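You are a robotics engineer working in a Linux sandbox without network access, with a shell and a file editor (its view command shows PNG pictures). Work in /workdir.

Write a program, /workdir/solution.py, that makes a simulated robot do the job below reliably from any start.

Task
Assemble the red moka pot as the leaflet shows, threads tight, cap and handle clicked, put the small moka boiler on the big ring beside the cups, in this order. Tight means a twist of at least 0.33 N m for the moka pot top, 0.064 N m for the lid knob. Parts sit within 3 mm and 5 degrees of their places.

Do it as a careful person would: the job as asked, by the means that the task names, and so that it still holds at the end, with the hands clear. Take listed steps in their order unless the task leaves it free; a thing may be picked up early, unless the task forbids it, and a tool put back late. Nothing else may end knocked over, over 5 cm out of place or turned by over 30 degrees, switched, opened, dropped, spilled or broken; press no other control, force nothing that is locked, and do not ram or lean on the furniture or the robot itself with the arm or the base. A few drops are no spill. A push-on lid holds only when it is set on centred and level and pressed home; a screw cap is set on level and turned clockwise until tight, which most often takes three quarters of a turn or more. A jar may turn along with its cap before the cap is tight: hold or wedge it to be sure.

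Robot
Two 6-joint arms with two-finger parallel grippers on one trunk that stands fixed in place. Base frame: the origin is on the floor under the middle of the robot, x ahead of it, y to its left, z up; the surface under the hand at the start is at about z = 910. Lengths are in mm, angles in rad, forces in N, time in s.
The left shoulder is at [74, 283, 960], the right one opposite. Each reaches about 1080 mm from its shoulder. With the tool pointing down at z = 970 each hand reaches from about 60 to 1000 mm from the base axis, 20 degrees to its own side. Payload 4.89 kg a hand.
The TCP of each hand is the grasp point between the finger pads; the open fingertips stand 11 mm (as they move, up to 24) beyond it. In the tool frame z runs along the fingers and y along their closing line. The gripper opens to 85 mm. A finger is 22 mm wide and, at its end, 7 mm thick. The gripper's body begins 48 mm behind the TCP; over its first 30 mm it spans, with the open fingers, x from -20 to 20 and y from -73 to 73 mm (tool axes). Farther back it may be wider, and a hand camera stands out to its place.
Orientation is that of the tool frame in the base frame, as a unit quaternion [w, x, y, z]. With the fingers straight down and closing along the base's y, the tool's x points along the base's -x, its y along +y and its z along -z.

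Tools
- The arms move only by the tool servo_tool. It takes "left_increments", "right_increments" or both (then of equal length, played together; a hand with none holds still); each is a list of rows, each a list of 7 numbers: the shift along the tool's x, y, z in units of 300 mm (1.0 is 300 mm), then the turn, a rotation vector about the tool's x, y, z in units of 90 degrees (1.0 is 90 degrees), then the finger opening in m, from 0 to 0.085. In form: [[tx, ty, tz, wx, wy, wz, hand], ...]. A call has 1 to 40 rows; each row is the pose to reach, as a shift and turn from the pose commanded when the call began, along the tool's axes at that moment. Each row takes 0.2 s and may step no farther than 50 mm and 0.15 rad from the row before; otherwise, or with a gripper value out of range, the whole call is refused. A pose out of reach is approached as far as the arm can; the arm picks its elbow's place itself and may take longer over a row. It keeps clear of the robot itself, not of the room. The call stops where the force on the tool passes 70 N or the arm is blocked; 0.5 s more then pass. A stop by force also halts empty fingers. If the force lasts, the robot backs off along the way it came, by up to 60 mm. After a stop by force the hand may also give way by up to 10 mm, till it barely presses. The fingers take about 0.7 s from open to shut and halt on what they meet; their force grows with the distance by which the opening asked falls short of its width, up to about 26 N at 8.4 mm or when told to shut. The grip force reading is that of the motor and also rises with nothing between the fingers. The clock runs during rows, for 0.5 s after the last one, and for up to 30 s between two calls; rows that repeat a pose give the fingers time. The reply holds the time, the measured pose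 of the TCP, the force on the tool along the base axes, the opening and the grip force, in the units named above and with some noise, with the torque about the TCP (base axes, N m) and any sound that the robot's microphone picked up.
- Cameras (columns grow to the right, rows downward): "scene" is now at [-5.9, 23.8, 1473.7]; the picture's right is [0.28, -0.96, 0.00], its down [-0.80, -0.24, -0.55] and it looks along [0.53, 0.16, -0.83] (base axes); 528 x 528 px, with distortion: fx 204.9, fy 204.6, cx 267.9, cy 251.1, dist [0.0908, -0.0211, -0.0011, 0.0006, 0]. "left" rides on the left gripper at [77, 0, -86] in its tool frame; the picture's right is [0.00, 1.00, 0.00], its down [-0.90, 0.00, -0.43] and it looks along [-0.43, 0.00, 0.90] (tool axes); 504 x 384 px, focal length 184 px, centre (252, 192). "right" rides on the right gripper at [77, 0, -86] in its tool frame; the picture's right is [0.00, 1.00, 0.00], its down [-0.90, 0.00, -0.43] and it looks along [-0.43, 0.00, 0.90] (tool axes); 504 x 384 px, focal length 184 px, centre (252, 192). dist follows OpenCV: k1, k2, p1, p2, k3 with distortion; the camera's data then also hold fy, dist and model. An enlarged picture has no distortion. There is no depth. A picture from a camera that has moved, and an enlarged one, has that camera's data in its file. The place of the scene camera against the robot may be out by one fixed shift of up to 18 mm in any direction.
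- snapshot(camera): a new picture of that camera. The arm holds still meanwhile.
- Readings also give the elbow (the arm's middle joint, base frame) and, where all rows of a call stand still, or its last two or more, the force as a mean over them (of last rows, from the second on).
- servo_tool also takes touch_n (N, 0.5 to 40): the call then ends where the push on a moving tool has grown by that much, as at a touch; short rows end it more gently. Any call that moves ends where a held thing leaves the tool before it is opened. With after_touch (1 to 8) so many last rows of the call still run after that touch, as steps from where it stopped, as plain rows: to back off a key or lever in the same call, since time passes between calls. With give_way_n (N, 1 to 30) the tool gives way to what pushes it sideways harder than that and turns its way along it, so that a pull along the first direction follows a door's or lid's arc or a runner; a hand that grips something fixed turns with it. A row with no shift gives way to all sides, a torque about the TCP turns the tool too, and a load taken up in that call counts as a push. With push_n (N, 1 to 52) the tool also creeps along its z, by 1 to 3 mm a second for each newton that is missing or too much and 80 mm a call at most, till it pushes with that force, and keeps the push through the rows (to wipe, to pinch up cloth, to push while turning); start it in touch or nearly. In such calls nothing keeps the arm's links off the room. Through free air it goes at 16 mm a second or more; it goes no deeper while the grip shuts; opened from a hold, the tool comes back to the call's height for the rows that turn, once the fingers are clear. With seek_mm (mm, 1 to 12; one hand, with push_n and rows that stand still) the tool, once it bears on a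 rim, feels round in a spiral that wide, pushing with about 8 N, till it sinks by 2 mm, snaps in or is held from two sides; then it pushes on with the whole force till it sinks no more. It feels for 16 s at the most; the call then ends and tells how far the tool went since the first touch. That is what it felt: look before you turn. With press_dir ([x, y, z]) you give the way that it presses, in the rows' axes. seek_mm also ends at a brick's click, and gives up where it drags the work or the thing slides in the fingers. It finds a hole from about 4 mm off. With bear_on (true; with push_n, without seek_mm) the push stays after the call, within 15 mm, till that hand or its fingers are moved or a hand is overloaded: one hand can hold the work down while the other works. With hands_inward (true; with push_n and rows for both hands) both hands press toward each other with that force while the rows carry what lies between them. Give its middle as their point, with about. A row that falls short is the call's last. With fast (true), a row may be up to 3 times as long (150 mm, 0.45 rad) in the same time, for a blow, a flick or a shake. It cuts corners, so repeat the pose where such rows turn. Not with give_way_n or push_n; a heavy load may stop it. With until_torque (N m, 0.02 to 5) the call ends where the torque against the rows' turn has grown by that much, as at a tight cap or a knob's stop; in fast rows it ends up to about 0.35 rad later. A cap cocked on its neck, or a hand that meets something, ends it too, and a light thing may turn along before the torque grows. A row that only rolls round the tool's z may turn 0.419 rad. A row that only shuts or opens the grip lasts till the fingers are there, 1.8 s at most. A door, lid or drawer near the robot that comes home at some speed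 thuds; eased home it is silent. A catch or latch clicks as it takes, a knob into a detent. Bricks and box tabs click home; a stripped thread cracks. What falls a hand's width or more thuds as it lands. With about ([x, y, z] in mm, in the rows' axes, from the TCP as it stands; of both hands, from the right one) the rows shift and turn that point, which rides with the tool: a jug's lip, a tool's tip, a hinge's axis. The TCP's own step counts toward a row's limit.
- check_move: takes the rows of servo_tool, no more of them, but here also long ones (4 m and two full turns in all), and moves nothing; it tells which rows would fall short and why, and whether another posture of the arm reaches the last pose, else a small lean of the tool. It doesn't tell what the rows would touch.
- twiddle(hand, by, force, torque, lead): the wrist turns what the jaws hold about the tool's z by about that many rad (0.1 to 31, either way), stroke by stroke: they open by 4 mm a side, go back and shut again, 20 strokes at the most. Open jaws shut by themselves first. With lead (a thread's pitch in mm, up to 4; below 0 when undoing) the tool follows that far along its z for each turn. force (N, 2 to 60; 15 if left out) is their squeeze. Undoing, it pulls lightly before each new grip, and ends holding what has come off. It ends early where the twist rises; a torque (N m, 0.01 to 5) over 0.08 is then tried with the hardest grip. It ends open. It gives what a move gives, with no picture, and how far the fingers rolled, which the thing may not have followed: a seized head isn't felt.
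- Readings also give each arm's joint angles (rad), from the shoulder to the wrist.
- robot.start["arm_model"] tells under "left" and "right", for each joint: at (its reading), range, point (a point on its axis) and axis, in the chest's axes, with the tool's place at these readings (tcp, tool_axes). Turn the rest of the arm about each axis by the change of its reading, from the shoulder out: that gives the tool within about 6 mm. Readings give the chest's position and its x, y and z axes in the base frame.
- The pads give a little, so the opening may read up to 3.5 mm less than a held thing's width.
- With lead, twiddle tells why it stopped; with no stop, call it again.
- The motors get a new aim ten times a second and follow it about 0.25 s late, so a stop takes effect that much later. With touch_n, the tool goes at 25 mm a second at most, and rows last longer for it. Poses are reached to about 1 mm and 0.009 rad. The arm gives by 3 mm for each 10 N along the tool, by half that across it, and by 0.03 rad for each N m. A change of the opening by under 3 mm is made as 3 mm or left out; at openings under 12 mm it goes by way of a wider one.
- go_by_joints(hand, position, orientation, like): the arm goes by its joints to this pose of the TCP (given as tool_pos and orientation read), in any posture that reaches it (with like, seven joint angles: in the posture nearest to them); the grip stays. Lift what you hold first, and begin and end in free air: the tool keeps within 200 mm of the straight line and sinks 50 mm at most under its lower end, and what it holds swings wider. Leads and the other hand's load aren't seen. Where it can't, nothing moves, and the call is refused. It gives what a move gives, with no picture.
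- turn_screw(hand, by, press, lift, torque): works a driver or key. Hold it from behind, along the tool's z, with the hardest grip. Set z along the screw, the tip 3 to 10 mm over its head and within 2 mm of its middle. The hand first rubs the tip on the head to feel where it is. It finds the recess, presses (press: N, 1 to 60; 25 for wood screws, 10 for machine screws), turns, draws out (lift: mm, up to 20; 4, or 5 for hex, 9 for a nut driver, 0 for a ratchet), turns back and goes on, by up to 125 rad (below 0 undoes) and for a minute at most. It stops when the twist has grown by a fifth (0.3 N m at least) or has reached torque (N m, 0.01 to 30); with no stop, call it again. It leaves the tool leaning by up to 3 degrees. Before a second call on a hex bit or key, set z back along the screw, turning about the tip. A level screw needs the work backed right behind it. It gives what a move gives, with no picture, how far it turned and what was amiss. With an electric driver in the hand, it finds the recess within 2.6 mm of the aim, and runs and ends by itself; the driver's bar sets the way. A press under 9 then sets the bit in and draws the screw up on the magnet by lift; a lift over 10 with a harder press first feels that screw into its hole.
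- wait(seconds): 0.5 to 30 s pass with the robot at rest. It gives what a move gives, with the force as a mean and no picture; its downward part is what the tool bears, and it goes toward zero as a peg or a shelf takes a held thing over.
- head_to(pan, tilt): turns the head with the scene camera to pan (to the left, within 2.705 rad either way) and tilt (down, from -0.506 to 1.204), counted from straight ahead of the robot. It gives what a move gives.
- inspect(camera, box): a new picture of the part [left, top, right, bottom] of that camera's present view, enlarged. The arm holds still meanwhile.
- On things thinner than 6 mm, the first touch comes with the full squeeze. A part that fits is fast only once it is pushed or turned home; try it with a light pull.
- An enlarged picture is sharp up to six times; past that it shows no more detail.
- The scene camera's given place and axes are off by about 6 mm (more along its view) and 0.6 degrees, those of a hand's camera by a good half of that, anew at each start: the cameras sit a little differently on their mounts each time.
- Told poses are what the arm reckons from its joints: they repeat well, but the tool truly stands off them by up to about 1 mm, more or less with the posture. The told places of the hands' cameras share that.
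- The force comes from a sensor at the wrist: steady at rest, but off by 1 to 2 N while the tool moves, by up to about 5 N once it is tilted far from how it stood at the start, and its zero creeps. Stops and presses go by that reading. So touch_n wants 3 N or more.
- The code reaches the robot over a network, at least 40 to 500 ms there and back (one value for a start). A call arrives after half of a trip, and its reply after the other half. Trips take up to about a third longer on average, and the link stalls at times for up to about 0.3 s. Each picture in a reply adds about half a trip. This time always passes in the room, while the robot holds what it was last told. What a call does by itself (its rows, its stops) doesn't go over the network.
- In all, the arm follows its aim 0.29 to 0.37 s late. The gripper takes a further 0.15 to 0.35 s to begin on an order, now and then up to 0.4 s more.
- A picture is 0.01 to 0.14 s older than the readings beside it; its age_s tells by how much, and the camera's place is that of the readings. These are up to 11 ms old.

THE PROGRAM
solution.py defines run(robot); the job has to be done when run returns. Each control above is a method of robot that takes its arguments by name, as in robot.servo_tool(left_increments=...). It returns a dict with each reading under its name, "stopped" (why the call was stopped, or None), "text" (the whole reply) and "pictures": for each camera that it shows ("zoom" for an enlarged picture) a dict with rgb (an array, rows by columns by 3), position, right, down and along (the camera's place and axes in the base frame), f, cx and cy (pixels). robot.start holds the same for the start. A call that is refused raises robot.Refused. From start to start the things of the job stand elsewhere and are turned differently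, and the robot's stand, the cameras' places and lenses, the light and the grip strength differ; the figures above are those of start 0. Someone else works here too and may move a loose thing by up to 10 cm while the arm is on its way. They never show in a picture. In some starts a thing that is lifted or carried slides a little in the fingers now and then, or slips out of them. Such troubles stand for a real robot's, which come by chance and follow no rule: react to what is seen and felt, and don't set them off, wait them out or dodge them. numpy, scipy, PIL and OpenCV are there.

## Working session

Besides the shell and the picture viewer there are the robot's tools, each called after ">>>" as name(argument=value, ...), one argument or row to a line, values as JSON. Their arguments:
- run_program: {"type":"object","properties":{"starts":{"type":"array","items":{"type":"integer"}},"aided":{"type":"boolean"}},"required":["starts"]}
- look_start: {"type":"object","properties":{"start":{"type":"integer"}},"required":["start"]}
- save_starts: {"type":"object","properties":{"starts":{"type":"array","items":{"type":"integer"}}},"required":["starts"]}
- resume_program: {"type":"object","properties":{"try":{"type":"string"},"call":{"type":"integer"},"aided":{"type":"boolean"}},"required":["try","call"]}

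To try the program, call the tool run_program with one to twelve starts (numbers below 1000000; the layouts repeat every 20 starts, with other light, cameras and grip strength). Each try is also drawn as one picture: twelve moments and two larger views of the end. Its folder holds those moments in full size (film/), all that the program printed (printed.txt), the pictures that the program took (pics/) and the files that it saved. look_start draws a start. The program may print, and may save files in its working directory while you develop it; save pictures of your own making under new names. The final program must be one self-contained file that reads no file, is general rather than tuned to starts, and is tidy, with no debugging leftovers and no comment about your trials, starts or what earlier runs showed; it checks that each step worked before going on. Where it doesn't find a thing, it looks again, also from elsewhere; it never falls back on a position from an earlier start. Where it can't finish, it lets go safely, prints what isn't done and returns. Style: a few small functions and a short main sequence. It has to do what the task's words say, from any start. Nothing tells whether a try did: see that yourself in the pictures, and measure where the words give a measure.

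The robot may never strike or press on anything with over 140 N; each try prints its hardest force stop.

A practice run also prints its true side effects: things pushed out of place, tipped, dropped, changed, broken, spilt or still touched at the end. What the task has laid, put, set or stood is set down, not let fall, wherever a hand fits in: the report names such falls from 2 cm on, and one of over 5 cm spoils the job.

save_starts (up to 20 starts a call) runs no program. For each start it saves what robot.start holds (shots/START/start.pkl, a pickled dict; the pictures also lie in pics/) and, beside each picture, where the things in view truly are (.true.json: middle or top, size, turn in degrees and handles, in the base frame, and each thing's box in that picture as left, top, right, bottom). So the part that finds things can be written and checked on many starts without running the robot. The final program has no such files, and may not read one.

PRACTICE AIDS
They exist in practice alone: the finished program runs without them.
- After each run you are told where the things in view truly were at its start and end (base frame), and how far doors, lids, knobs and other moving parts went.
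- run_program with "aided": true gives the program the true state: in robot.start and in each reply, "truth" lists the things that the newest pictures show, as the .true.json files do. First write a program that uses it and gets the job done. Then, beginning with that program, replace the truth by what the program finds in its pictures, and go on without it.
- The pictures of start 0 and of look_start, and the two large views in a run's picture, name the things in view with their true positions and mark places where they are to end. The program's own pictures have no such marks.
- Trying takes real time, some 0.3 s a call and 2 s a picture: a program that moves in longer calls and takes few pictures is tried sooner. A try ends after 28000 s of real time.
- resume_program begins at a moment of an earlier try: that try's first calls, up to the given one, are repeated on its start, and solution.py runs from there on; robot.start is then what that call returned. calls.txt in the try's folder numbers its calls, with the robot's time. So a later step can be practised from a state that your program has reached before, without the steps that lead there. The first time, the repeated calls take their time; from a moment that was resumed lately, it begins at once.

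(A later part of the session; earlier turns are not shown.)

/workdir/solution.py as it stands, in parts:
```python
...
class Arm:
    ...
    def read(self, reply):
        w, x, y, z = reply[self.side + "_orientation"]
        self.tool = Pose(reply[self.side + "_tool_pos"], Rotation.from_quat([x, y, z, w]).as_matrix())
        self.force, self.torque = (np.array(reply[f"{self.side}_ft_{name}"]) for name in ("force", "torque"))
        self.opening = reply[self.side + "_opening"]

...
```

```bash
cd /workdir; cat fin/h_job.py
```

```text
# ---------------------------------------------------------------- the job

ATTEMPTS = 14
LEANS = np.arange(-15, 16) * 0.175


def tool_at(pose, hold, width):
    """The tool's pose for a hold on a thing that lies at pose."""
    return (pose @ hold).back(finger_reach(width))


class Job:
    def __init__(self, robot):
        self.scene = Scene()
        self.things = self.scene.things
        self.arms = self.left, self.right = [Arm(robot, side, self.scene) for side in ("left", "right")]
        self.built, self.pot, self.ring = [BOILER], BOILER, None
        self.attempt, self.random, self.zero = 0, np.random.default_rng(0), 0.0

    def other(self, arm):
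        return self.right if arm is self.left else self.left

    def holder(self):
        return next((arm for arm in self.arms if arm.load), None)

    def arm_for(self, point):
        """The arm that is at work, unless point is well on the other one's side; the other arm gets out of the way."""
        arm = self.holder() or min(self.arms, key=lambda arm: length((point - arm.base)[:2]) + 150 * arm.parked())
        self.other(arm).park()
        return arm

    def withdraw(self):
        for arm in sorted(self.arms, key=lambda arm: bool(arm.load)):
            arm.withdraw()

    def persist(self, step, *args):
        """Repeats a step until it has worked, whatever kept it from working before."""
        for self.attempt in range(ATTEMPTS):
            try:
                if self.attempt:
                    self.withdraw()
                return step(*args)
            except Exception as trouble:
                problem = str(trouble)
                print(f"Trouble: {problem}")
        raise Trouble(problem)

    # ---- looking

    def look_over(self, calibrating=False):
        """Wide views of the whole counter from both hands."""
        views = []
        for arm in self.right, self.left:
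            self.other(arm).park()
            pictures, shift = [], self.random.uniform(-30, 30, 3) * (1, 1, 0) * min(self.attempt, 1)
            for *place, tilt, yaw in SURVEY[arm.side]:
                arm.travel(arm.within_reach(Pose(place + shift, pointing(X * tilt - Z, yaw))))
                pictures.append(arm.picture(WIDE_BOX))
            if calibrating:
                arm.mount, arm.white = calibrate(pictures), counter_colour(pictures)
            views += [View(picture, arm.mount, arm.white) for picture in pictures]
        return views

    def look_round(self, place):
        """Wide views of the counter round a place."""
        arm, views = self.arm_for(place), []
        for shift in circle(4) * 70:
            tool = arm.within_reach(Pose(shift + (place[0] + 30, place[1], COUNTER + 240), DOWN))
            arm.travel(arm.within_reach(tool + Z * max(0, self.scene.overlap(self.scene.ceiling(), arm.laden(tool)))))
            views.append(View(arm.picture(WIDE_BOX), arm.mount, arm.white))
        return views

    def survey(self):
        """Maps the counter and finds the leaflet, the parts, the cups and the ring."""
        for arm in self.arms:
            arm.move(arm.aim + Z * max(0, 1280 - arm.tool.p[2]))
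        views = self.look_over(calibrating=True)
        self.scene.map_surfaces(views)
        self.things[LEAFLET] = find_leaflet(views)
        find(self.scene, [*PARTS, *CUPS], views)
        self.ring = find_ring(views, [self.things[cup] for cup in CUPS if cup in self.things])
        self.scene.fence_off(self.ring.p)
        for part in PARTS:
            if part not in self.things:
                self.see_on_counter(part, views, AREA)

    def see_on_counter(self, thing, views, area):
        """Looks closely at the places where wide views may show the thing; books it and tells if it is there."""
        fits = []
        for pose in candidates(self.scene, thing, views, area, by_colour=self.attempt % 3 < 2)[:4 + self.attempt]:
            middle = pose(thing.shape.middle)
            if best(fits)[1] < CLEAR and (arm := self.arm_for(middle)).viewpoints(middle):
                close = arm.look_twice(middle, thing.shape.size + 50)
                pose, score = fit_among(thing, close, pose, thing.tilts(True), [fit_thing(thing, close, pose)])
                fits.append((pose, score * self.scene.vacant(thing, pose)))
        return self.book(thing, *best(fits), SURE if self.attempt < 4 else SEEN)

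    def see_on_pot(self, part, askew=False, R=DOWN):
        """Looks for the part in its seat, or also askew on the pot; books it and tells if it is there."""
        seat = self.seat(part)
        views = self.arm_for(seat.p).look_twice(seat(part.shape.middle * (1, 1, 0) + Z * 0.8 * part.shape.height),
                                                part.shape.size + (70 if askew else 35), R)
        return self.book(part, *fit_on_pot(part, self.built, views, seat, askew), SURE if askew else SEEN)

    def book(self, thing, pose, score, least):
        if seen := score > least * thing.clarity:
            self.things[thing] = pose
        elif thing in self.things:
            self.scene.lose(thing)
        return seen

    def look_for(self, thing):
        """Searches for a lost thing: on the pot, round its last place, then everywhere."""
        place = self.scene.last_seen.get(thing)
        if place is not None:
            if thing is not self.pot and length((place - self.place_of(self.pot).p)[:2]) < 120:
                if self.see_on_pot(thing, askew=True):
                    return True
                self.see_pot(self.arm_for(place), self.things[self.pot](Z * max(50, thing.entered - 5)))
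            area = [(max(low, middle - 160), middle + 160) for middle, (low, _) in zip(place, AREA)]
            if self.see_on_counter(thing, self.look_round(place), area):
                return True
        return self.see_on_counter(thing, self.look_over(), AREA)

    def place_of(self, thing):
        if thing not in self.things and not self.look_for(thing):
            raise Trouble(f"the {thing.name} is not to be seen")
        return self.things[thing]

    def locate(self, thing, views, fitter=fit_anyhow):
        """Books the thing where close views show it, if the newest of them still does."""
        pose, score = fitter(thing, views, self.things[thing])
        newest = Outline(thing.shape, views[-1:], pose).score(np.zeros((1, 3)), 0.5)[0]
        if not self.book(thing, pose, min(score, newest + 0.06), SEEN):
            raise Trouble(f"the {thing.name} is not where it was seen")
        return pose

    def see_pot(self, arm, point, size=110):
        self.other(arm).park()
        views = arm.look_twice(point, size, arm.upright() if arm.load else DOWN)
        self.locate(self.pot, views)
        return views

    def check_hold(self, arm):
        """Measures how the held thing lies in the hand; the handle shows too little while held by its bar."""
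        thing, pose, score = arm.load[0], arm.held(), 0
        if not arm.holds_bar():
            pose, score = fit_in_hand(thing, arm.look(pose(thing.shape.middle), thing.shape.size + 24), pose, arm.tool)
        if score > SEEN * thing.clarity:
            arm.load = thing, arm.tool.inverse() @ pose
        elif arm.empty():
            raise arm.dropped()

    def hover(self, arm, pose, height):
        """Carries the held thing to height above pose; gives the tool's pose that brings it to pose."""
        thing, inside = arm.load
        if thing is self.pot:
            arm.ferry(pose @ inside.inverse() + Z * (height + 2), thing.lift + 4 * self.attempt)
        else:
            arm.travel(pose @ inside.inverse() + Z * (height + 5))
        self.check_hold(arm)
        if length(turn_vector(inside.R.T @ arm.load[1].R)) > 0.15:
            raise Trouble(f"the {thing.name} has turned in the fingers")
        tool = pose @ arm.load[1].inverse()
        arm.settle(tool + Z * height)
        return tool

    # ---- taking and setting down

    def grasps(self, thing, arm, goal):
        """Options (penalty, tool pose, hold) for taking the thing, at best so that it can go straight to goal."""
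        others, middle = self.scene.heights([thing], 0), self.things[thing](thing.shape.middle)
        for hold, lean in itertools.product(thing.holds, LEANS):
            hold = hold @ Pose(R=turn(Y * lean)) @ Pose(Z * min(2.5, 5 * abs(lean)))
            tool = tool_at(self.things[thing], hold, thing.width)
            if tool.axis[2] < -0.6 and (slant := abs(tool.R[2, 1])) < 0.7:
                direct = abs(lean) <= thing.lean and (goal is None or any(
                    arm.reaches(tool_at(goal @ spin, hold, thing.width) + Z * 40) for spin in SPINS[::2]))
                hidden = self.scene.overlap(others, np.linspace(middle, tool.back(HOVER)(CAMERA.p), 30)[3:]) > 0
                penalty = 10 * abs(lean) + 40 * (not direct) + 200 * max(0, slant - 0.4) + 8 * hidden
                yield penalty + self.attempt * self.random.random(), tool, hold

    def plan(self, thing, goal, arms):
        """The arm, the tool's pose and the hold for taking the thing; the first of arms is preferred."""
        self.place_of(thing)
        plans = [(*arm.choose(self.grasps(thing, arm, goal), min(85, thing.width + 12), [thing]), arm) for arm in arms]
        _, tool, hold, arm = min(plans, key=lambda plan: plan[0] - 6 * (plan[3] is arms[0]))
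        if tool is None:
            self.scene.lose(thing)
            raise Trouble(f"the {thing.name} is out of reach")
        return arm, tool, hold

    def take(self, thing, goal, arm, R):
        """Looks at the thing with the tool turned to R, and picks it up."""
        self.other(arm).park()
        arm.asked, size = min(85, thing.width + 12), 1.25 * thing.shape.size + 20
        views = arm.look_twice(self.things[thing](thing.shape.middle), size, R)
        pose = self.locate(thing, views)
        _, tool, hold = self.plan(thing, goal, [arm])
        arm.travel(tool.back(HOVER))
        pose = self.locate(thing, views + [arm.look(pose(thing.shape.middle), size)], fit_thing)
        tool = tool_at(pose, hold, thing.width)
        lift = self.scene.overlap(self.scene.heights([thing], 0), tool(hand_points(thing.width))) + 0.7
        arm.close_on(tool + Z * lift * (0 < lift < 8), thing.width, thing.squeeze, HOVER - 8)
        inside = arm.tool.inverse() @ self.things.pop(thing)
        arm.load = thing, inside + Y * -inside(hold.p)[1]
        arm.move(arm.aim + Z * thing.lift, 5)
        self.check_hold(arm)
        if self.scene.overlap(self.scene.heights(), arm.held()(thing.shape.corners)) > 30:
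            arm.move(arm.aim.back(70), 10)  # out from under what overhangs it, the way the hand came in

    def set_down(self, arm, place):
        """Puts what the arm holds down at place, as nearly the usual way up as the hand can."""
        self.other(arm).park()
        (thing, inside), options = arm.load, []
        for spin, tilt, most in itertools.product(SPINS, {thing.rests[0], -thing.rests[0]}, (0.4, 0.6, 0.8, 1.0)):
            tool = spin @ Pose(R=turn(X * tilt)) @ inside.inverse()
            rest = max(0, math.pi - tool.tilt - most)
            tool = Pose(place, turn(unit(np.cross(tool.axis, -Z)) * rest)) @ tool
            options.append((25 * rest, tool + Z * (place[2] - (tool @ inside)(thing.shape.corners)[:, 2].min()), spin))
        tool = arm.choose(options, arm.asked)[1]
        if tool is None:
            raise Trouble(f"{place.round()} is out of reach")
        self.hover(arm, tool @ inside, thing.lift)
        arm.put_down()

    def set_aside(self, arm):
        """Puts what the arm holds down on a free spot, where it may tip into another pose."""
        thing = arm.load[0]
        self.set_down(arm, self.scene.free_spot(arm.held().p * (1, 0.8, 1)))
        self.scene.lose(thing)

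    # ---- assembling

    def seat(self, part):
        return self.place_of(self.pot).upright() @ part.seat

    def seated(self, part, slack):
        """Whether the part is booked at its seat, or at most slack above it; an unclicked handle may droop."""
        off, tilt = self.place_of(part).p - self.seat(part).p, 0.12 if part is HANDLE and slack > 3 else 0.06
        return self.things[part].tilt < tilt and length(off[:2]) < 8 and off[2] < slack

    def sits(self, part, slack):
        """Whether the part is seen in its seat; in doubt, it is looked at from another side too."""
        return any(self.see_on_pot(part, R=pointing(yaw=yaw)) and self.seated(part, slack)
                   for yaw in (0, (-1) ** self.attempt))

    def measure_seat(self, part, arm):
        """The part's seat as the arm sees it, from the part that is to take it."""
        views = self.see_pot(arm, self.place_of(self.pot)(part.seat.p * (0.5, 0.5, 0) + Z * max(50, part.entered - 5)))
        host = fit(among(part.host, self.built), views, self.seat(part.host), (1, 1, 0, 0, 0, 0.03 * part.host.keyed),
                   blur=1)[0]
        return host @ part.host.seat.inverse() @ part.seat

    def put_in(self, arm, part, seat):
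        """Lowers the held part into its seat, feeling round for it if it lands on a rim, and lets go."""
        self.other(arm).park()
        tools = [(seat @ spin @ arm.load[1].inverse(), spin) for spin in (SPINS[:1] if part is HANDLE else SPINS)]
        _, tool, spin = arm.choose([(length(turn_vector(DOWN @ tool.R)), tool, spin) for tool, spin in tools
                                    if math.pi - tool.tilt < part.lean + 0.15], arm.asked, [self.pot])
        if tool is None:
            self.set_aside(arm)
            raise Trouble(f"the {part.name} has to be taken anew")
        entry = part.entered - part.seat.p[2]
        clear = max(entry + 25, 72 - part.seat.p[2])
        tool = self.hover(arm, seat @ spin, clear)
        self.scene.snapped = False
        past_rim = seat.R[:, 0] * 3 * (part is HANDLE)
        if arm.feel(past_rim + Z * (entry + 9 - clear), slow=0):
            raise Trouble(f"the {part.name} lands on something")
        for nudge in NUDGES:
            arm.settle(tool + nudge + Z * (entry + 9), 8)
            if not arm.feel(Z * -(entry + 13), slow=40) or arm.held().p[2] - seat.p[2] < part.loose - 3.3:
                raise Trouble(f"the {part.name} does not meet its seat")
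            if arm.held().p[2] - seat.p[2] < entry:
                return arm.release(arm.opening + 7)
            arm.move(arm.aim + Z * 6)
        raise Trouble(f"the {part.name} does not go in")

    def offer(self, giver, taker):
        """Holds the handle out beside the pot and gives the hold by which the taker can bring it to its seat."""
        R, inside, options = pointing((Y - Z) * giver.mirror, math.pi / 2 * giver.mirror[1]), giver.load[1], []
        holds = [hold for hold in SOCKET_HOLDS if taker.reaches(tool_at(self.seat(HANDLE), hold, SOCKET_WIDTH))]
        for place, yaw in itertools.product(self.place_of(self.pot).p + 140 * (Z + circle(12)), (0, 0.35, -0.35)):
            tool = Pose(place, turn(Z * yaw) @ R) @ Pose(-inside.p)
            cost, _, hold = taker.choose([(15 * k, tool_at(tool @ inside, hold, SOCKET_WIDTH), hold)
                                          for k, hold in enumerate(holds)], SOCKET_WIDTH + 14)
            cost += 10 * abs(yaw) + 5 * self.scene.cluttered(place) + 0.02 * length(tool.p - giver.tool.p)
            options.append((cost, tool, hold))
        _, tool, hold = giver.choose(options, giver.asked)
        if hold is None or inside.axis[2] < -0.4:   # the giver would lean into the taker's way
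            self.set_aside(giver)
            raise Trouble("the handle cannot be handed over")
        giver.travel(tool)
        self.check_hold(giver)
        return hold

    def hand_over(self, giver):
        """The handle is picked up by its bar: that hand offers it, and the other takes it by its socket."""
        taker = self.other(giver)
        taker.park()
        hold, offered, views = self.offer(giver, taker), giver.held(), []
        tool = tool_at(offered, hold, SOCKET_WIDTH)
        taker.travel(tool.back(130), SOCKET_WIDTH + 14)
        for shift, size in ((-50, -30, -70), 110), ((-10, 40, -70), 110), ((0, 0, -35), 85):
            taker.settle(tool @ Pose(shift), 45)
            views.append(taker.look(offered((10, 0, -5)), size))
        pose, score = fit_offered(views, offered, giver.tool)
        if score > FAINT:
            giver.load = HANDLE, giver.tool.inverse() @ pose
        if score <= FAINT or length(turn_vector(offered.R.T @ pose.R)) > 0.3:
            taker.move(tool.back(130))
            taker.park()
            self.set_aside(giver)
            raise Trouble("the handle has turned in the fingers")
        taker.close_on(tool_at(pose, hold, SOCKET_WIDTH), SOCKET_WIDTH, SOCKET_WIDTH, 22)
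        inside = taker.tool.inverse() @ pose
        giver.load, taker.load = None, (HANDLE, inside + Y * -inside(hold.p)[1])
        giver.grip(HANDLE.width + 12)
        giver.move(giver.aim.back(90), 20)
        giver.park()
        self.check_hold(taker)

    def bring(self, part):
        """Looks at the part's seat, picks the part up and puts it in; if that keeps failing, with a new hold."""
        seat = None
        if self.holder() and self.attempt % 3 == 2:
            self.set_aside(self.holder())
        if not self.holder():
            goal, arms = (None, self.arms[::-1]) if part is HANDLE else (self.seat(part), self.arms)
            arm, tool, _ = self.plan(part, goal, arms)
            if length((self.things[part].p - self.seat(BOILER).p)[:2]) > 45:
                seat = self.measure_seat(part, self.other(arm) if part is HANDLE else arm)
            self.take(part, goal, arm, tool.R)
        if self.holder().holds_bar():
            self.hand_over(self.holder())
        self.put_in(self.holder(), part, seat or self.measure_seat(part, self.holder()))

    def click(self, arm, part):
        """Presses on the part with the closed fingers, harder and harder until it snaps."""
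        tool = Pose(self.things[part].upright()(PRESS_POINTS[part]), arm.upright()).back(finger_reach(0))
        arm.travel(tool.back(25), 0)
        arm.settle(tool.back(8))
        if not arm.feel(Z * -14, slow=14):
            raise Trouble(f"the {part.name} is not there to be pressed")
        for push in 16, 22, 28, 34, 40:
            arm.play([arm.aim] * 4, push_n=push)
            if self.scene.snapped:
                break
        arm.ease()
        arm.move(arm.aim + Z * 30)

    def regrip(self, arm, part):
        """Takes the seated part from straight above, with the last joint wound back as far as it goes."""
        holds = across(62) if part is TOP else part.holds
        tools = [tool_at(self.things[part].upright(), hold, part.width) for hold in holds]
        tool = max(filter(arm.reaches, tools), key=lambda tool: arm.posture(tool)[0], default=None)
        if tool is None:
            raise Trouble(f"the {part.name} is out of reach")
        arm.travel(Pose(tool.back(32).p, arm.upright()), part.width + 10)
        angle = arm.posture(arm.aim)[0] - arm.posture(tool)[0]
        arm.roll(angle, int(abs(angle) / 0.4) + 1)
        arm.settle(tool.back(26))
        self.zero = arm.torque[2]
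        if arm.feel(Z * -26):
            raise Trouble(f"the fingers land on the {part.name}")
        if part is TOP:
            arm.grip(72)
            arm.feel(Z * -45, 5, slow=15)
        arm.grip(part.width - part.squeeze - 4)
        if not -5 < arm.opening - part.width < 8:
            arm.grip(part.width + 10)
            raise Trouble(f"the fingers do not close on the {part.name}")
        arm.load = part, arm.tool.inverse() @ self.things.pop(part).upright()

    def screw(self, arm, part, push, stroke, tight, strokes):
        """Turns the part, pressed down so that the rest holds still, until the twist twice comes to tight."""
        firm = 0
        for _ in range(strokes):
            if arm.load and arm.posture(arm.tool)[0] < stroke - ROLL_LIMIT:
                arm.release(part.width + 10)
            if not arm.load:
                self.regrip(arm, part)
            arm.roll(stroke, 5, push_n=push)
            firm = firm + 1 if arm.torque[2] - self.zero > tight else 0
            if firm == 2:
                return True
        return False

    def face_robot(self, arm):
        """Turns the pot, held by its top, so that the post faces the robot."""
        arm.ease()
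        post = arm.held().R[:, 0]
        angles = math.pi - math.atan2(post[1], post[0]) + np.array([0, 0.2, -0.2])
        tools = [Pose(arm.aim.p, turn(Z * angle) @ arm.aim.R) for angle in angles]
        arm.move(next(filter(arm.reaches, tools), arm.aim))

    def tighten(self, arm, part):
        try:
            if part is KNOB:
                return self.screw(arm, part, 10, 0.7, 0.08, 40)
            self.screw(arm, part, 8, 0.7, 0.11, 17)
            tight = self.screw(arm, part, 46, 0.1, 0.42, 8) or self.screw(arm, part, 52, 0.1, 0.4, 8)
            self.face_robot(arm)
            return tight
        finally:
            if arm.load:
                self.things[self.pot] += (arm.held().p - self.seat(part).p) * (1, 1, 0)
                arm.release(part.width + 10)

    def fasten(self, part):
        """Clicks or screws a seated part home."""
        arm, slack = self.arm_for(self.things[part].p), 1.6
        if part in PRESS_POINTS:
            self.click(arm, part)
            slack = 3 if self.scene.snapped else 0.5
        elif not self.tighten(arm, part):
            raise Trouble(f"the {part.name} does not get tight")
        if not self.sits(part, slack):
            raise Trouble(f"the {part.name} is not home")

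    def install(self, part):
        """One step of the leaflet."""
        if self.holder() or not self.seated(part, part.loose + 1.6):
            self.bring(part)
        if not self.sits(part, part.loose + 1.6):
            raise Trouble(f"the {part.name} does not sit right")
        if part.loose:
            self.fasten(part)
        pose = self.things.pop(part)
        self.rebuild([*self.built[:-1], COVER] if part is KNOB else [*self.built, part],
                     pose @ part.seat.inverse() if part is TOP else self.things[self.pot])

    def rebuild(self, parts, pose):
        """Books the pot as made of these parts."""
        del self.things[self.pot]
        self.built, self.pot = parts, assembly(parts)
        self.things[self.pot] = pose

    def measure_ring(self, arm):
        self.other(arm).park()
        if arm.viewpoints(self.ring.p):
            ring, score = fit(RING, arm.look_twice(self.ring.p, 260), self.ring, (2, 2, 0.5, 0, 0, 0))
            self.ring = ring if score > SURE else self.ring

    def carry(self):
        """Stands the pot in the middle of the ring; if that shifts the lid, both are done again in their order."""
        if COVER not in self.built:
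            self.install(COVER)
        if not self.holder():
            arm, tool, _ = self.plan(self.pot, self.ring, self.arms[::-1])
            self.measure_ring(arm)
            self.take(self.pot, self.ring, arm, tool.R)
        arm = self.holder()
        self.set_down(arm, self.ring.p)
        self.see_pot(arm, self.things[self.pot](Z * 110), 150)
        pose = self.things[self.pot]
        if length((pose(LID.seat.p) - self.ring.p)[:2]) > 2.5 or pose.tilt > 0.05:
            raise Trouble("the pot is not in the middle of the ring")
        self.rebuild(self.built[:-1], Pose(self.ring.p, pose.upright().R))
        self.things[COVER] = self.seat(COVER)
        if not self.sits(COVER, 3):
            raise Trouble("the lid has shifted")

    def clear_hands(self):
        """Sets down whatever is still held and moves both hands away."""
        self.withdraw()
        if self.holder():
            self.set_aside(self.holder())
        for arm in sorted(self.arms, key=lambda arm: -arm.tool.p[2]):
            arm.park()


def run(robot):
    job = Job(robot)
    steps = [("finding the parts", job.survey),
             *((f"fitting the {part.name}", job.install, part) for part in PARTS[1:]),
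             ("standing the pot on the ring", job.carry)]
    try:
        while steps:
            job.persist(*steps[0][1:])
            del steps[0]
        print("The moka pot is assembled and stands on the ring.")
    except Trouble:
        print("Not done:", ", ".join(step[0] for step in steps))
    try:
        job.persist(job.clear_hands)
    except Trouble:
        print("Not done: clearing the hands")
```

```bash
cd /workdir; cat mk2.sh; cat dev_log.py | head -80; ./mk2.sh dev_log.py; wc -l solution.py; python3 -c "import ast;ast.parse(open('solution.py').read())"
```

```text
#!/bin/bash
cat fin/[a-y]_*.py "$@" > solution.py; python3 -c "exec(open('solution.py').read())"


import pickle, time, sys, traceback
np.set_printoptions(precision=2, suppress=True, linewidth=200)
NAMES={'boiler':'small moka boiler','pot':'small moka boiler','funnel':'moka pot funnel','sieve':'sieve insert','coffee pad':'coffee pad','gasket':'rubber gasket','filter disc':'filter disc','top':'moka pot top','cap':'splash cap','handle':'moka pot handle','lid':'moka pot lid','knob':'lid knob','lid with its knob':'moka pot lid'}
LOG=[]; TRUTH={}; WHEN={}; COUNT=[0,0,0]; TRACE=open('trace.txt','w'); T0=time.time()
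def say(*a): print('  #',*a,file=TRACE,flush=True)
_print=print
def print(*a,**k):
    _print(*a,**k)
    if 'file' not in k: _print('## ',*a,file=TRACE,flush=True)
class Spy:
    def __init__(s,robot): s.r=robot; s.start=robot.start; s.Refused=robot.Refused; s.note(robot.start)
    def note(s,r):
        t=r.get('truth') or []
        for x in (t['things'] if isinstance(t,dict) else t):
            o=TRUTH.get(x['name'])
            if o and 'leaflet' in x['name'] and (o['centre'],o['yaw'])!=(x['centre'],x['yaw']): print('MOVED',x['name'],x['centre'],x['yaw'],'calls',WHEN[x['name']],COUNT[1])
            TRUTH[x['name']]=x; WHEN[x['name']]=COUNT[1]
    def __getattr__(s,k):
        def call(**kw):
            fake=None
            if k=='servo_tool' and 'at' in FAKE:
                key,rows=next(iter(kw.items()))
                if np.abs(np.array(rows)[:,:3]@np.array(CUR[0].aim.R).T)[:,:2].max()>0.05:
                    n=min(len(rows)-1,36,int(FAKE.pop('at')*len(rows))); rows=[list(x) for x in rows[:n+3]]
                    for x in rows[n:]: x[6]=min(0.085,x[6]+0.026)
                    kw[key]=rows; fake=FAKE['now']=1
            r=getattr(s.r,k)(**kw); COUNT[1]+=1; s.note(r)
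            if fake: r['stopped']='the held thing left the tool'
            if k=='inspect': r['pictures']['zoom']['n']=COUNT[0]; COUNT[0]+=1
            h=kw.get('camera') or ('left' if 'left_increments' in kw else 'right')
            e=' | '.join(x for x in r['text'].split('\n') if not x.startswith(('clock','left_','right_','chest','head pan')) and 'joints allow' not in x)
            if k=='servo_tool': print(COUNT[1],r['clock'],h[0],len(kw[h+'_increments']),' '.join(f'{a}={b}' for a,b in kw.items() if 'incr' not in a),r[h+'_tool_pos'],'F',r[h+'_ft_force'],'T',r[h+'_ft_torque'],'g',r[h+'_opening'],r[h+'_grasp_force'],'J6',r[h+'_joint angles'][-1],e[:150],file=TRACE,flush=True)
            else: print(COUNT[1],k,h,COUNT[0]-1,file=TRACE,flush=True)
            return r
        return call
_init=View.__init__
def _vinit(self,picture,*a,**k): _init(self,picture,*a,**k); self.n=picture.get('n')
View.__init__=_vinit
def vdump(v): return dict(n=v.n,eye=v.eye,axes=v.axes,f=v.f,centre=v.centre,white=v.white,hand=v.hand and (v.hand[0].p,v.hand[0].R,v.hand[1]))
def record(kind,name,views,pose,score,**more):
    LOG.append(dict(kind=kind,name=name,views=[vdump(v) for v in views],p=pose.p,R=pose.R,score=score,call=COUNT[1],truth=TRUTH.get(NAMES.get(name,name)),**more))
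    pickle.dump(LOG,open('log.pkl','wb'))
def tr(name):
    n=NAMES.get(name,name); t=TRUTH.get(n)
    return f"true {t['centre'][:2]} foot {t['centre'][2]-t['size'][2]/2} tilt {t['tilt']} yaw {t['yaw']}"+('' if WHEN[n]>=COUNT[1]-6 else ' (old)') if t else ''
_fit=fit
def fit(shape,views,pose,spread,axes=None,**k):
    q,sc=_fit(shape,views,pose,spread,axes,**k)
    if k.get('starts')!=8:
        f=sys._getframe(1); c=f.f_code.co_name; L=f.f_locals
        if c in ('fit_thing','fit_in_hand'): c=f.f_back.f_code.co_name
        thing=L.get('thing') or L.get('part') or (Thing('ring',RING) if c=='measure_ring' else HANDLE)
        if c=='measure_seat': thing=thing.host
        A=np.eye(3) if axes is None else axes
        say(f'{c} {thing.name} {sc:.2f} at',q.p.round(1),'d',(A.T@(q.p-pose.p)).round(1),'rot',np.degrees(A.T@turn_vector(q.R@pose.R.T)).round(1),f'tilt {math.degrees(q.tilt):.1f} yaw {math.degrees(math.atan2(q.R[1,0],q.R[0,0])):.0f}',tr(thing.name))
        record(c,thing.name,views,q,sc,p0=pose.p,R0=pose.R,built=COUNT[2])
    return q,sc
_find=find
def find(scene,things,views):
    t=time.time(); _find(scene,things,views)
    record('survey','all',views,Pose(),0,T=dict(TRUTH),things=[x.name for x in things],found={k.name:(v.p,v.R) for k,v in scene.things.items()})
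    for x in things:
        q=scene.things.get(x); say('find',x.name,q and (q.p.round(1),round(math.degrees(q.tilt))),tr(x.name))
    say('find took',round(time.time()-t))
_cand=candidates
def candidates(scene,thing,views,area,by_colour):
    t=time.time(); c=_cand(scene,thing,views,area,by_colour)
    record('cand',thing.name,views,Pose(),0,area=area)
    say('candidates',thing.name,[(q.p.round(),round(math.degrees(q.tilt))) for q in c[:5]],tr(thing.name),'took',round(time.time()-t)); return c
_drop=Arm.dropped
def _dr(self):
    if self.load: print('slip',self.load[0].name,self.held().p.round(),'fake' if FAKE.pop('now',0) else 'REAL')
    return _drop(self)
Arm.dropped=_dr
FAKE={}; SLIPS={}; CUR=[]
_travel=Arm.travel
def _tv(self,goal,*a,**k):
    CUR[:]=[self]
1813 solution.py
```

>>> run_program(
  starts=[169,178,162,200],
  aided=true,
)

```text
start 169: the program ran to its end; ended at 1174 s after 678 calls; force stops 0; side effects: none; picture: runs/058_start169/film.png
truly, at the start (base frame, mm): small moka boiler middle [606.0, 157.0, 939.0], turned -89.0 degrees; moka pot funnel middle [669.0, 511.0, 936.0], turned -82.0 degrees; sieve insert middle [638.0, 352.0, 926.0], turned 17.0 degrees; coffee pad middle [494.0, 201.0, 916.0], turned -83.0 degrees; rubber gasket middle [495.0, 425.0, 929.0], turned -90.0 degrees; filter disc middle [495.0, 325.0, 928.0], turned -90.0 degrees; moka pot lid middle [489.0, 124.0, 922.0], turned 91.0 degrees; moka pot top middle [673.0, 26.0, 956.0], turned 169.0 degrees; splash cap middle [464.0, 59.0, 918.0], turned -99.0 degrees; moka pot handle middle [506.0, -64.0, 926.0], turned -91.0 degrees; lid knob middle [571.0, 77.0, 920.0], turned 88.0 degrees; big ring beside the cups top [845.0, -145.0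, 912.0], turned -90.0 degrees; long beech board middle [540.0, 375.0, 924.0], turned -90.0 degrees; kitchen scale tare button middle [764.0, 585.0, 929.0], slid to -0.0 (shut 0.0, open 2.0); saucer middle [800.0, 450.0, 918.0], turned -90.0 degrees; short beech board middle [558.0, -79.0, 914.0], turned -91.0 degrees
truly, at the end (base frame, mm): small moka boiler middle [846.0, -144.0, 941.0], turned 116.0 degrees; moka pot funnel middle [845.0, -145.0, 946.0], turned 122.0 degrees; sieve insert middle [845.0, -145.0, 960.0], turned -156.0 degrees; coffee pad middle [845.0, -144.0, 961.0], turned 59.0 degrees; rubber gasket middle [844.0, -144.0, 972.0], turned 116.0 degrees; filter disc middle [844.0, -144.0, 974.0], turned -144.0 degrees; moka pot lid middle [843.0, -145.0, 1045.0], turned 64.0 degrees; moka pot top middle [840.0, -145.0, 999.0], turned 180.0 degrees; splash cap middle [844.0, -145.0, 1022.0], turned -174.0 degrees; moka pot handle middle [792.0, -145.0, 1004.0], turned -180.0 degrees; lid knob middle [843.0, -145.0, 1058.0], turned -12.0 degrees; big ring beside the cups top [845.0, -145.0, 912.0], turned -90.0 degrees; moka pot leaflet middle [558.0, -454.0, 1043.0], turned -98.0 degrees; long beech board middle [540.0, 375.0, 924.0], turned -90.0 degrees
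truly, parts that move: kitchen scale tare button slides from 0 (shut) to 2 (open) mm: -0 at the start, -0 to -0 on the way, -0 at the end; oven mode dial turns from 0 (shut) to 270 (open) degrees: 0 at the start, 0 to 0 on the way, 0 at the end; swing-top jar lid turns from 0 (shut) to 192 (open) degrees: 192 at the start, 192 to 192 on the way, 192 at the end; espresso maker lid turns from 0 (shut) to 108 (open) degrees: -0 at the start, -0 to -0 on the way, -0 at the end; top cutlery unit drawer slides from 0 (shut) to 475 (open) mm: 0 at the start, 0 to 0 on the way, 0 at the end; pantry cupboard drawer slides from 0 (shut) to 475 (open) mm: 0 at the start, 0 to 0 on the way, 0 at the end
Trouble: the filter disc is not where it was seen
The moka pot is assembled and stands on the ring.
real 1825 cpu 179

start 178: the program ran to its end; ended at 1366 s after 719 calls; force stops 0; side effects: none; picture: runs/058_start178/film.png
truly, at the start (base frame, mm): small moka boiler middle [628.0, 105.0, 939.0], turned -31.0 degrees; moka pot funnel middle [670.0, 209.0, 936.0], turned 101.0 degrees; sieve insert middle [479.0, 434.0, 926.0], turned -92.0 degrees; coffee pad middle [465.0, 166.0, 921.0], turned -173.0 degrees; rubber gasket middle [467.0, 359.0, 929.0], turned -90.0 degrees; filter disc middle [466.0, 259.0, 928.0], turned -90.0 degrees; moka pot lid middle [640.0, -186.0, 929.0], turned -70.0 degrees; moka pot top middle [464.0, 74.0, 950.0], turned -32.0 degrees; splash cap middle [459.0, -59.0, 926.0], turned 158.0 degrees; moka pot handle middle [487.0, -111.0, 926.0], turned -90.0 degrees; lid knob middle [557.0, -227.0, 928.0], turned -45.0 degrees; big ring beside the cups top [845.0, -195.0, 912.0], turned -90.0 degrees; long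 beech board middle [512.0, 309.0, 924.0], turned -90.0 degrees; short beech board middle [540.0, -125.0, 914.0], turned -90.0 degrees; espresso cup middle [745.0, 80.0, 938.0], turned 150.0 degrees; saucer middle [780.0, 260.0, 918.0], turned -90.0 degrees
truly, at the end (base frame, mm): small moka boiler middle [844.0, -198.0, 941.0], turned -5.0 degrees; moka pot funnel middle [844.0, -195.0, 946.0], turned 126.0 degrees; sieve insert middle [843.0, -195.0, 960.0], turned -144.0 degrees; coffee pad middle [843.0, -194.0, 961.0], turned -56.0 degrees; rubber gasket middle [844.0, -194.0, 972.0], turned -127.0 degrees; filter disc middle [844.0, -195.0, 974.0], turned -22.0 degrees; moka pot lid middle [844.0, -195.0, 1045.0], turned -91.0 degrees; moka pot top middle [840.0, -194.0, 999.0], turned 165.0 degrees; splash cap middle [844.0, -195.0, 1022.0], turned 68.0 degrees; moka pot handle middle [794.0, -182.0, 1004.0], turned 167.0 degrees; lid knob middle [844.0, -195.0, 1058.0], turned -6.0 degrees; big ring beside the cups top [845.0, -195.0, 912.0], turned -90.0 degrees; moka pot leaflet middle [556.0, -497.0, 1043.0], turned -96.0 degrees
truly, parts that move: oven mode dial turns from 0 (shut) to 270 (open) degrees: 0 at the start, 0 to 0 on the way, 0 at the end; swing-top jar lid turns from 0 (shut) to 192 (open) degrees: 192 at the start, 192 to 192 on the way, 192 at the end; espresso maker lid turns from 0 (shut) to 108 (open) degrees: -0 at the start, -0 to -0 on the way, -0 at the end; kitchen scale tare button slides from 0 (shut) to 2 (open) mm: -0 at the start, -0 to -0 on the way, -0 at the end; top cutlery unit drawer slides from 0 (shut) to 475 (open) mm: 0 at the start, 0 to 0 on the way, 0 at the end; pantry cupboard drawer slides from 0 (shut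) to 475 (open) mm: 0 at the start, 0 to 0 on the way, 0 at the end; oven temperature dial turns from 0 (shut) to 260 (open) degrees: 0 at the start, 0 to 0 on the way, 0 at the end; rear left ring knob turns from 0 (shut) to 285 (open) degrees: 0 at the start, 0 to 0 on the way, 0 at the end
Trouble: row 1 steps farther than a row can; nothing moved
Trouble: row 1 steps farther than a row can; nothing moved
Trouble: row 1 steps farther than a row can; nothing moved
Trouble: row 1 steps farther than a row can; nothing moved
Trouble: row 1 steps farther than a row can; nothing moved
Trouble: row 1 steps farther than a row can; nothing moved
Trouble: row 1 steps farther than a row can; nothing moved
The moka pot is assembled and stands on the ring.
real 2121 cpu 266

start 162: the program ran to its end; ended at 1135 s after 611 calls; force stops 0; side effects: none; picture: runs/058_start162/film.png
truly, at the start (base frame, mm): small moka boiler middle [513.0, 126.0, 939.0], turned -82.0 degrees; moka pot funnel middle [435.0, 513.0, 936.0], turned -70.0 degrees; sieve insert middle [575.0, 263.0, 918.0], turned -94.0 degrees; coffee pad middle [388.0, 40.0, 916.0], turned 127.0 degrees; rubber gasket middle [390.0, 406.0, 929.0], turned -94.0 degrees; filter disc middle [383.0, 306.0, 928.0], turned -94.0 degrees; moka pot lid middle [333.0, -205.0, 928.0], turned 177.0 degrees; moka pot top middle [547.0, -39.0, 955.0], turned -3.0 degrees; splash cap middle [351.0, -36.0, 926.0], turned 104.0 degrees; moka pot handle middle [387.0, -111.0, 926.0], turned -90.0 degrees; lid knob middle [569.0, -132.0, 920.0], turned -120.0 degrees; big ring beside the cups top [745.0, -195.0, 912.0], turned -90.0 degrees; short beech board middle [440.0, -125.0, 914.0],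 turned -90.0 degrees; long beech board middle [431.0, 353.0, 924.0], turned -94.0 degrees; saucer middle [680.0, 260.0, 918.0], turned -90.0 degrees; espresso cup middle [645.0, 80.0, 938.0], turned 150.0 degrees
truly, at the end (base frame, mm): small moka boiler middle [743.0, -196.0, 941.0], turned -57.0 degrees; moka pot funnel middle [746.0, -195.0, 946.0], turned 30.0 degrees; sieve insert middle [745.0, -195.0, 960.0], turned -71.0 degrees; coffee pad middle [745.0, -196.0, 961.0], turned 149.0 degrees; rubber gasket middle [745.0, -195.0, 972.0], turned -71.0 degrees; filter disc middle [745.0, -195.0, 974.0], turned -72.0 degrees; moka pot lid middle [745.0, -194.0, 1045.0], turned 121.0 degrees; moka pot top middle [741.0, -194.0, 999.0], turned 180.0 degrees; splash cap middle [745.0, -194.0, 1022.0], turned 164.0 degrees; moka pot handle middle [693.0, -194.0, 1004.0], turned 180.0 degrees; lid knob middle [745.0, -194.0, 1058.0], turned 155.0 degrees; big ring beside the cups top [745.0, -195.0, 912.0], turned -90.0 degrees; moka pot leaflet middle [447.0, -516.0, 1043.0], turned -100.0 degrees; long beech board middle [431.0, 353.0, 924.0], turned -94.0 degrees; kitchen scale tare button middle [664.0, 535.0, 929.0], slid to -0.0 (shut 0.0, open 2.0)
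truly, parts that move: kitchen scale tare button slides from 0 (shut) to 2 (open) mm: -0 at the start, -0 to -0 on the way, -0 at the end; espresso maker lid turns from 0 (shut) to 108 (open) degrees: -0 at the start, -0 to -0 on the way, -0 at the end; swing-top jar lid turns from 0 (shut) to 192 (open) degrees: 192 at the start, 192 to 192 on the way, 192 at the end; rear left ring knob turns from 0 (shut) to 285 (open) degrees: 0 at the start, 0 to 0 on the way, 0 at the end; pantry cupboard drawer slides from 0 (shut) to 475 (open) mm: 0 at the start, 0 to 0 on the way, 0 at the end; top cutlery unit drawer slides from 0 (shut) to 475 (open) mm: 0 at the start, 0 to 0 on the way, 0 at the end; oven mode dial turns from 0 (shut) to 270 (open) degrees: 0 at the start, 0 to 0 on the way, 0 at the end; oven temperature dial turns from 0 (shut) to 260 (open) degrees: 0 at the start, 0 to 0 on the way, 0 at the end
The moka pot is assembled and stands on the ring.
real 1829 cpu 190

start 200: the program ran to its end; ended at 1213 s after 702 calls; force stops 0; side effects: none; picture: runs/058_start200/film.png
truly, at the start (base frame, mm): small moka boiler middle [510.0, 81.0, 939.0], turned -110.0 degrees; moka pot funnel middle [510.0, 247.0, 944.0], turned -165.0 degrees; sieve insert middle [381.0, 521.0, 918.0], turned 60.0 degrees; coffee pad middle [558.0, 404.0, 921.0], turned -91.0 degrees; rubber gasket middle [406.0, 381.0, 929.0], turned -90.0 degrees; filter disc middle [406.0, 281.0, 928.0], turned -90.0 degrees; moka pot lid middle [520.0, -54.0, 930.0], turned -67.0 degrees; moka pot top middle [371.0, 111.0, 950.0], turned -161.0 degrees; splash cap middle [378.0, -41.0, 926.0], turned 20.0 degrees; moka pot handle middle [406.0, -89.0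, 926.0], turned -86.0 degrees; lid knob middle [458.0, -157.0, 928.0], turned -13.0 degrees; big ring beside the cups top [745.0, -195.0, 912.0], turned -90.0 degrees; short beech board middle [459.0, -99.0, 914.0], turned -86.0 degrees; long beech board middle [451.0, 331.0, 924.0], turned -90.0 degrees; saucer middle [680.0, 260.0, 918.0], turned -90.0 degrees; espresso cup middle [645.0, 80.0, 938.0], turned 150.0 degrees
truly, at the end (base frame, mm): small moka boiler middle [746.0, -196.0, 941.0], turned 66.0 degrees; moka pot funnel middle [744.0, -195.0, 946.0], turned 9.0 degrees; sieve insert middle [744.0, -195.0, 960.0], turned -83.0 degrees; coffee pad middle [744.0, -195.0, 961.0], turned 98.0 degrees; rubber gasket middle [744.0, -195.0, 972.0], turned 85.0 degrees; filter disc middle [744.0, -195.0, 974.0], turned 25.0 degrees; moka pot lid middle [744.0, -195.0, 1045.0], turned 163.0 degrees; moka pot top middle [740.0, -195.0, 999.0], turned 180.0 degrees; splash cap middle [744.0, -195.0, 1022.0], turned -10.0 degrees; moka pot handle middle [692.0, -195.0, 1004.0], turned 179.0 degrees; lid knob middle [744.0, -195.0, 1058.0], turned -99.0 degrees; big ring beside the cups top [745.0, -195.0, 912.0], turned -90.0 degrees; moka pot leaflet middle [441.0, -502.0, 1043.0], turned -98.0 degrees; kitchen scale tare button middle [664.0, 535.0, 929.0], slid to -0.0 (shut 0.0, open 2.0); long beech board middle [451.0, 331.0, 924.0], turned -90.0 degrees
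truly, parts that move: kitchen scale tare button slides from 0 (shut) to 2 (open) mm: -0 at the start, -0 to -0 on the way, -0 at the end; espresso maker lid turns from 0 (shut) to 108 (open) degrees: -0 at the start, -0 to -0 on the way, -0 at the end; swing-top jar lid turns from 0 (shut) to 192 (open) degrees: 192 at the start, 192 to 192 on the way, 192 at the end; rear left ring knob turns from 0 (shut) to 285 (open) degrees: 0 at the start, 0 to 0 on the way, 0 at the end; top cutlery unit drawer slides from 0 (shut) to 475 (open) mm: 0 at the start, 0 to 0 on the way, 0 at the end; pantry cupboard drawer slides from 0 (shut) to 475 (open) mm: 0 at the start, 0 to 0 on the way, 0 at the end; oven mode dial turns from 0 (shut) to 270 (open) degrees: 0 at the start, 0 to 0 on the way, 0 at the end
slip top [431. 100. 987.] REAL
Trouble: the thing has slipped out of the fingers
Trouble: the top has to be taken anew
The moka pot is assembled and stands on the ring.
real 2013 cpu 302
```

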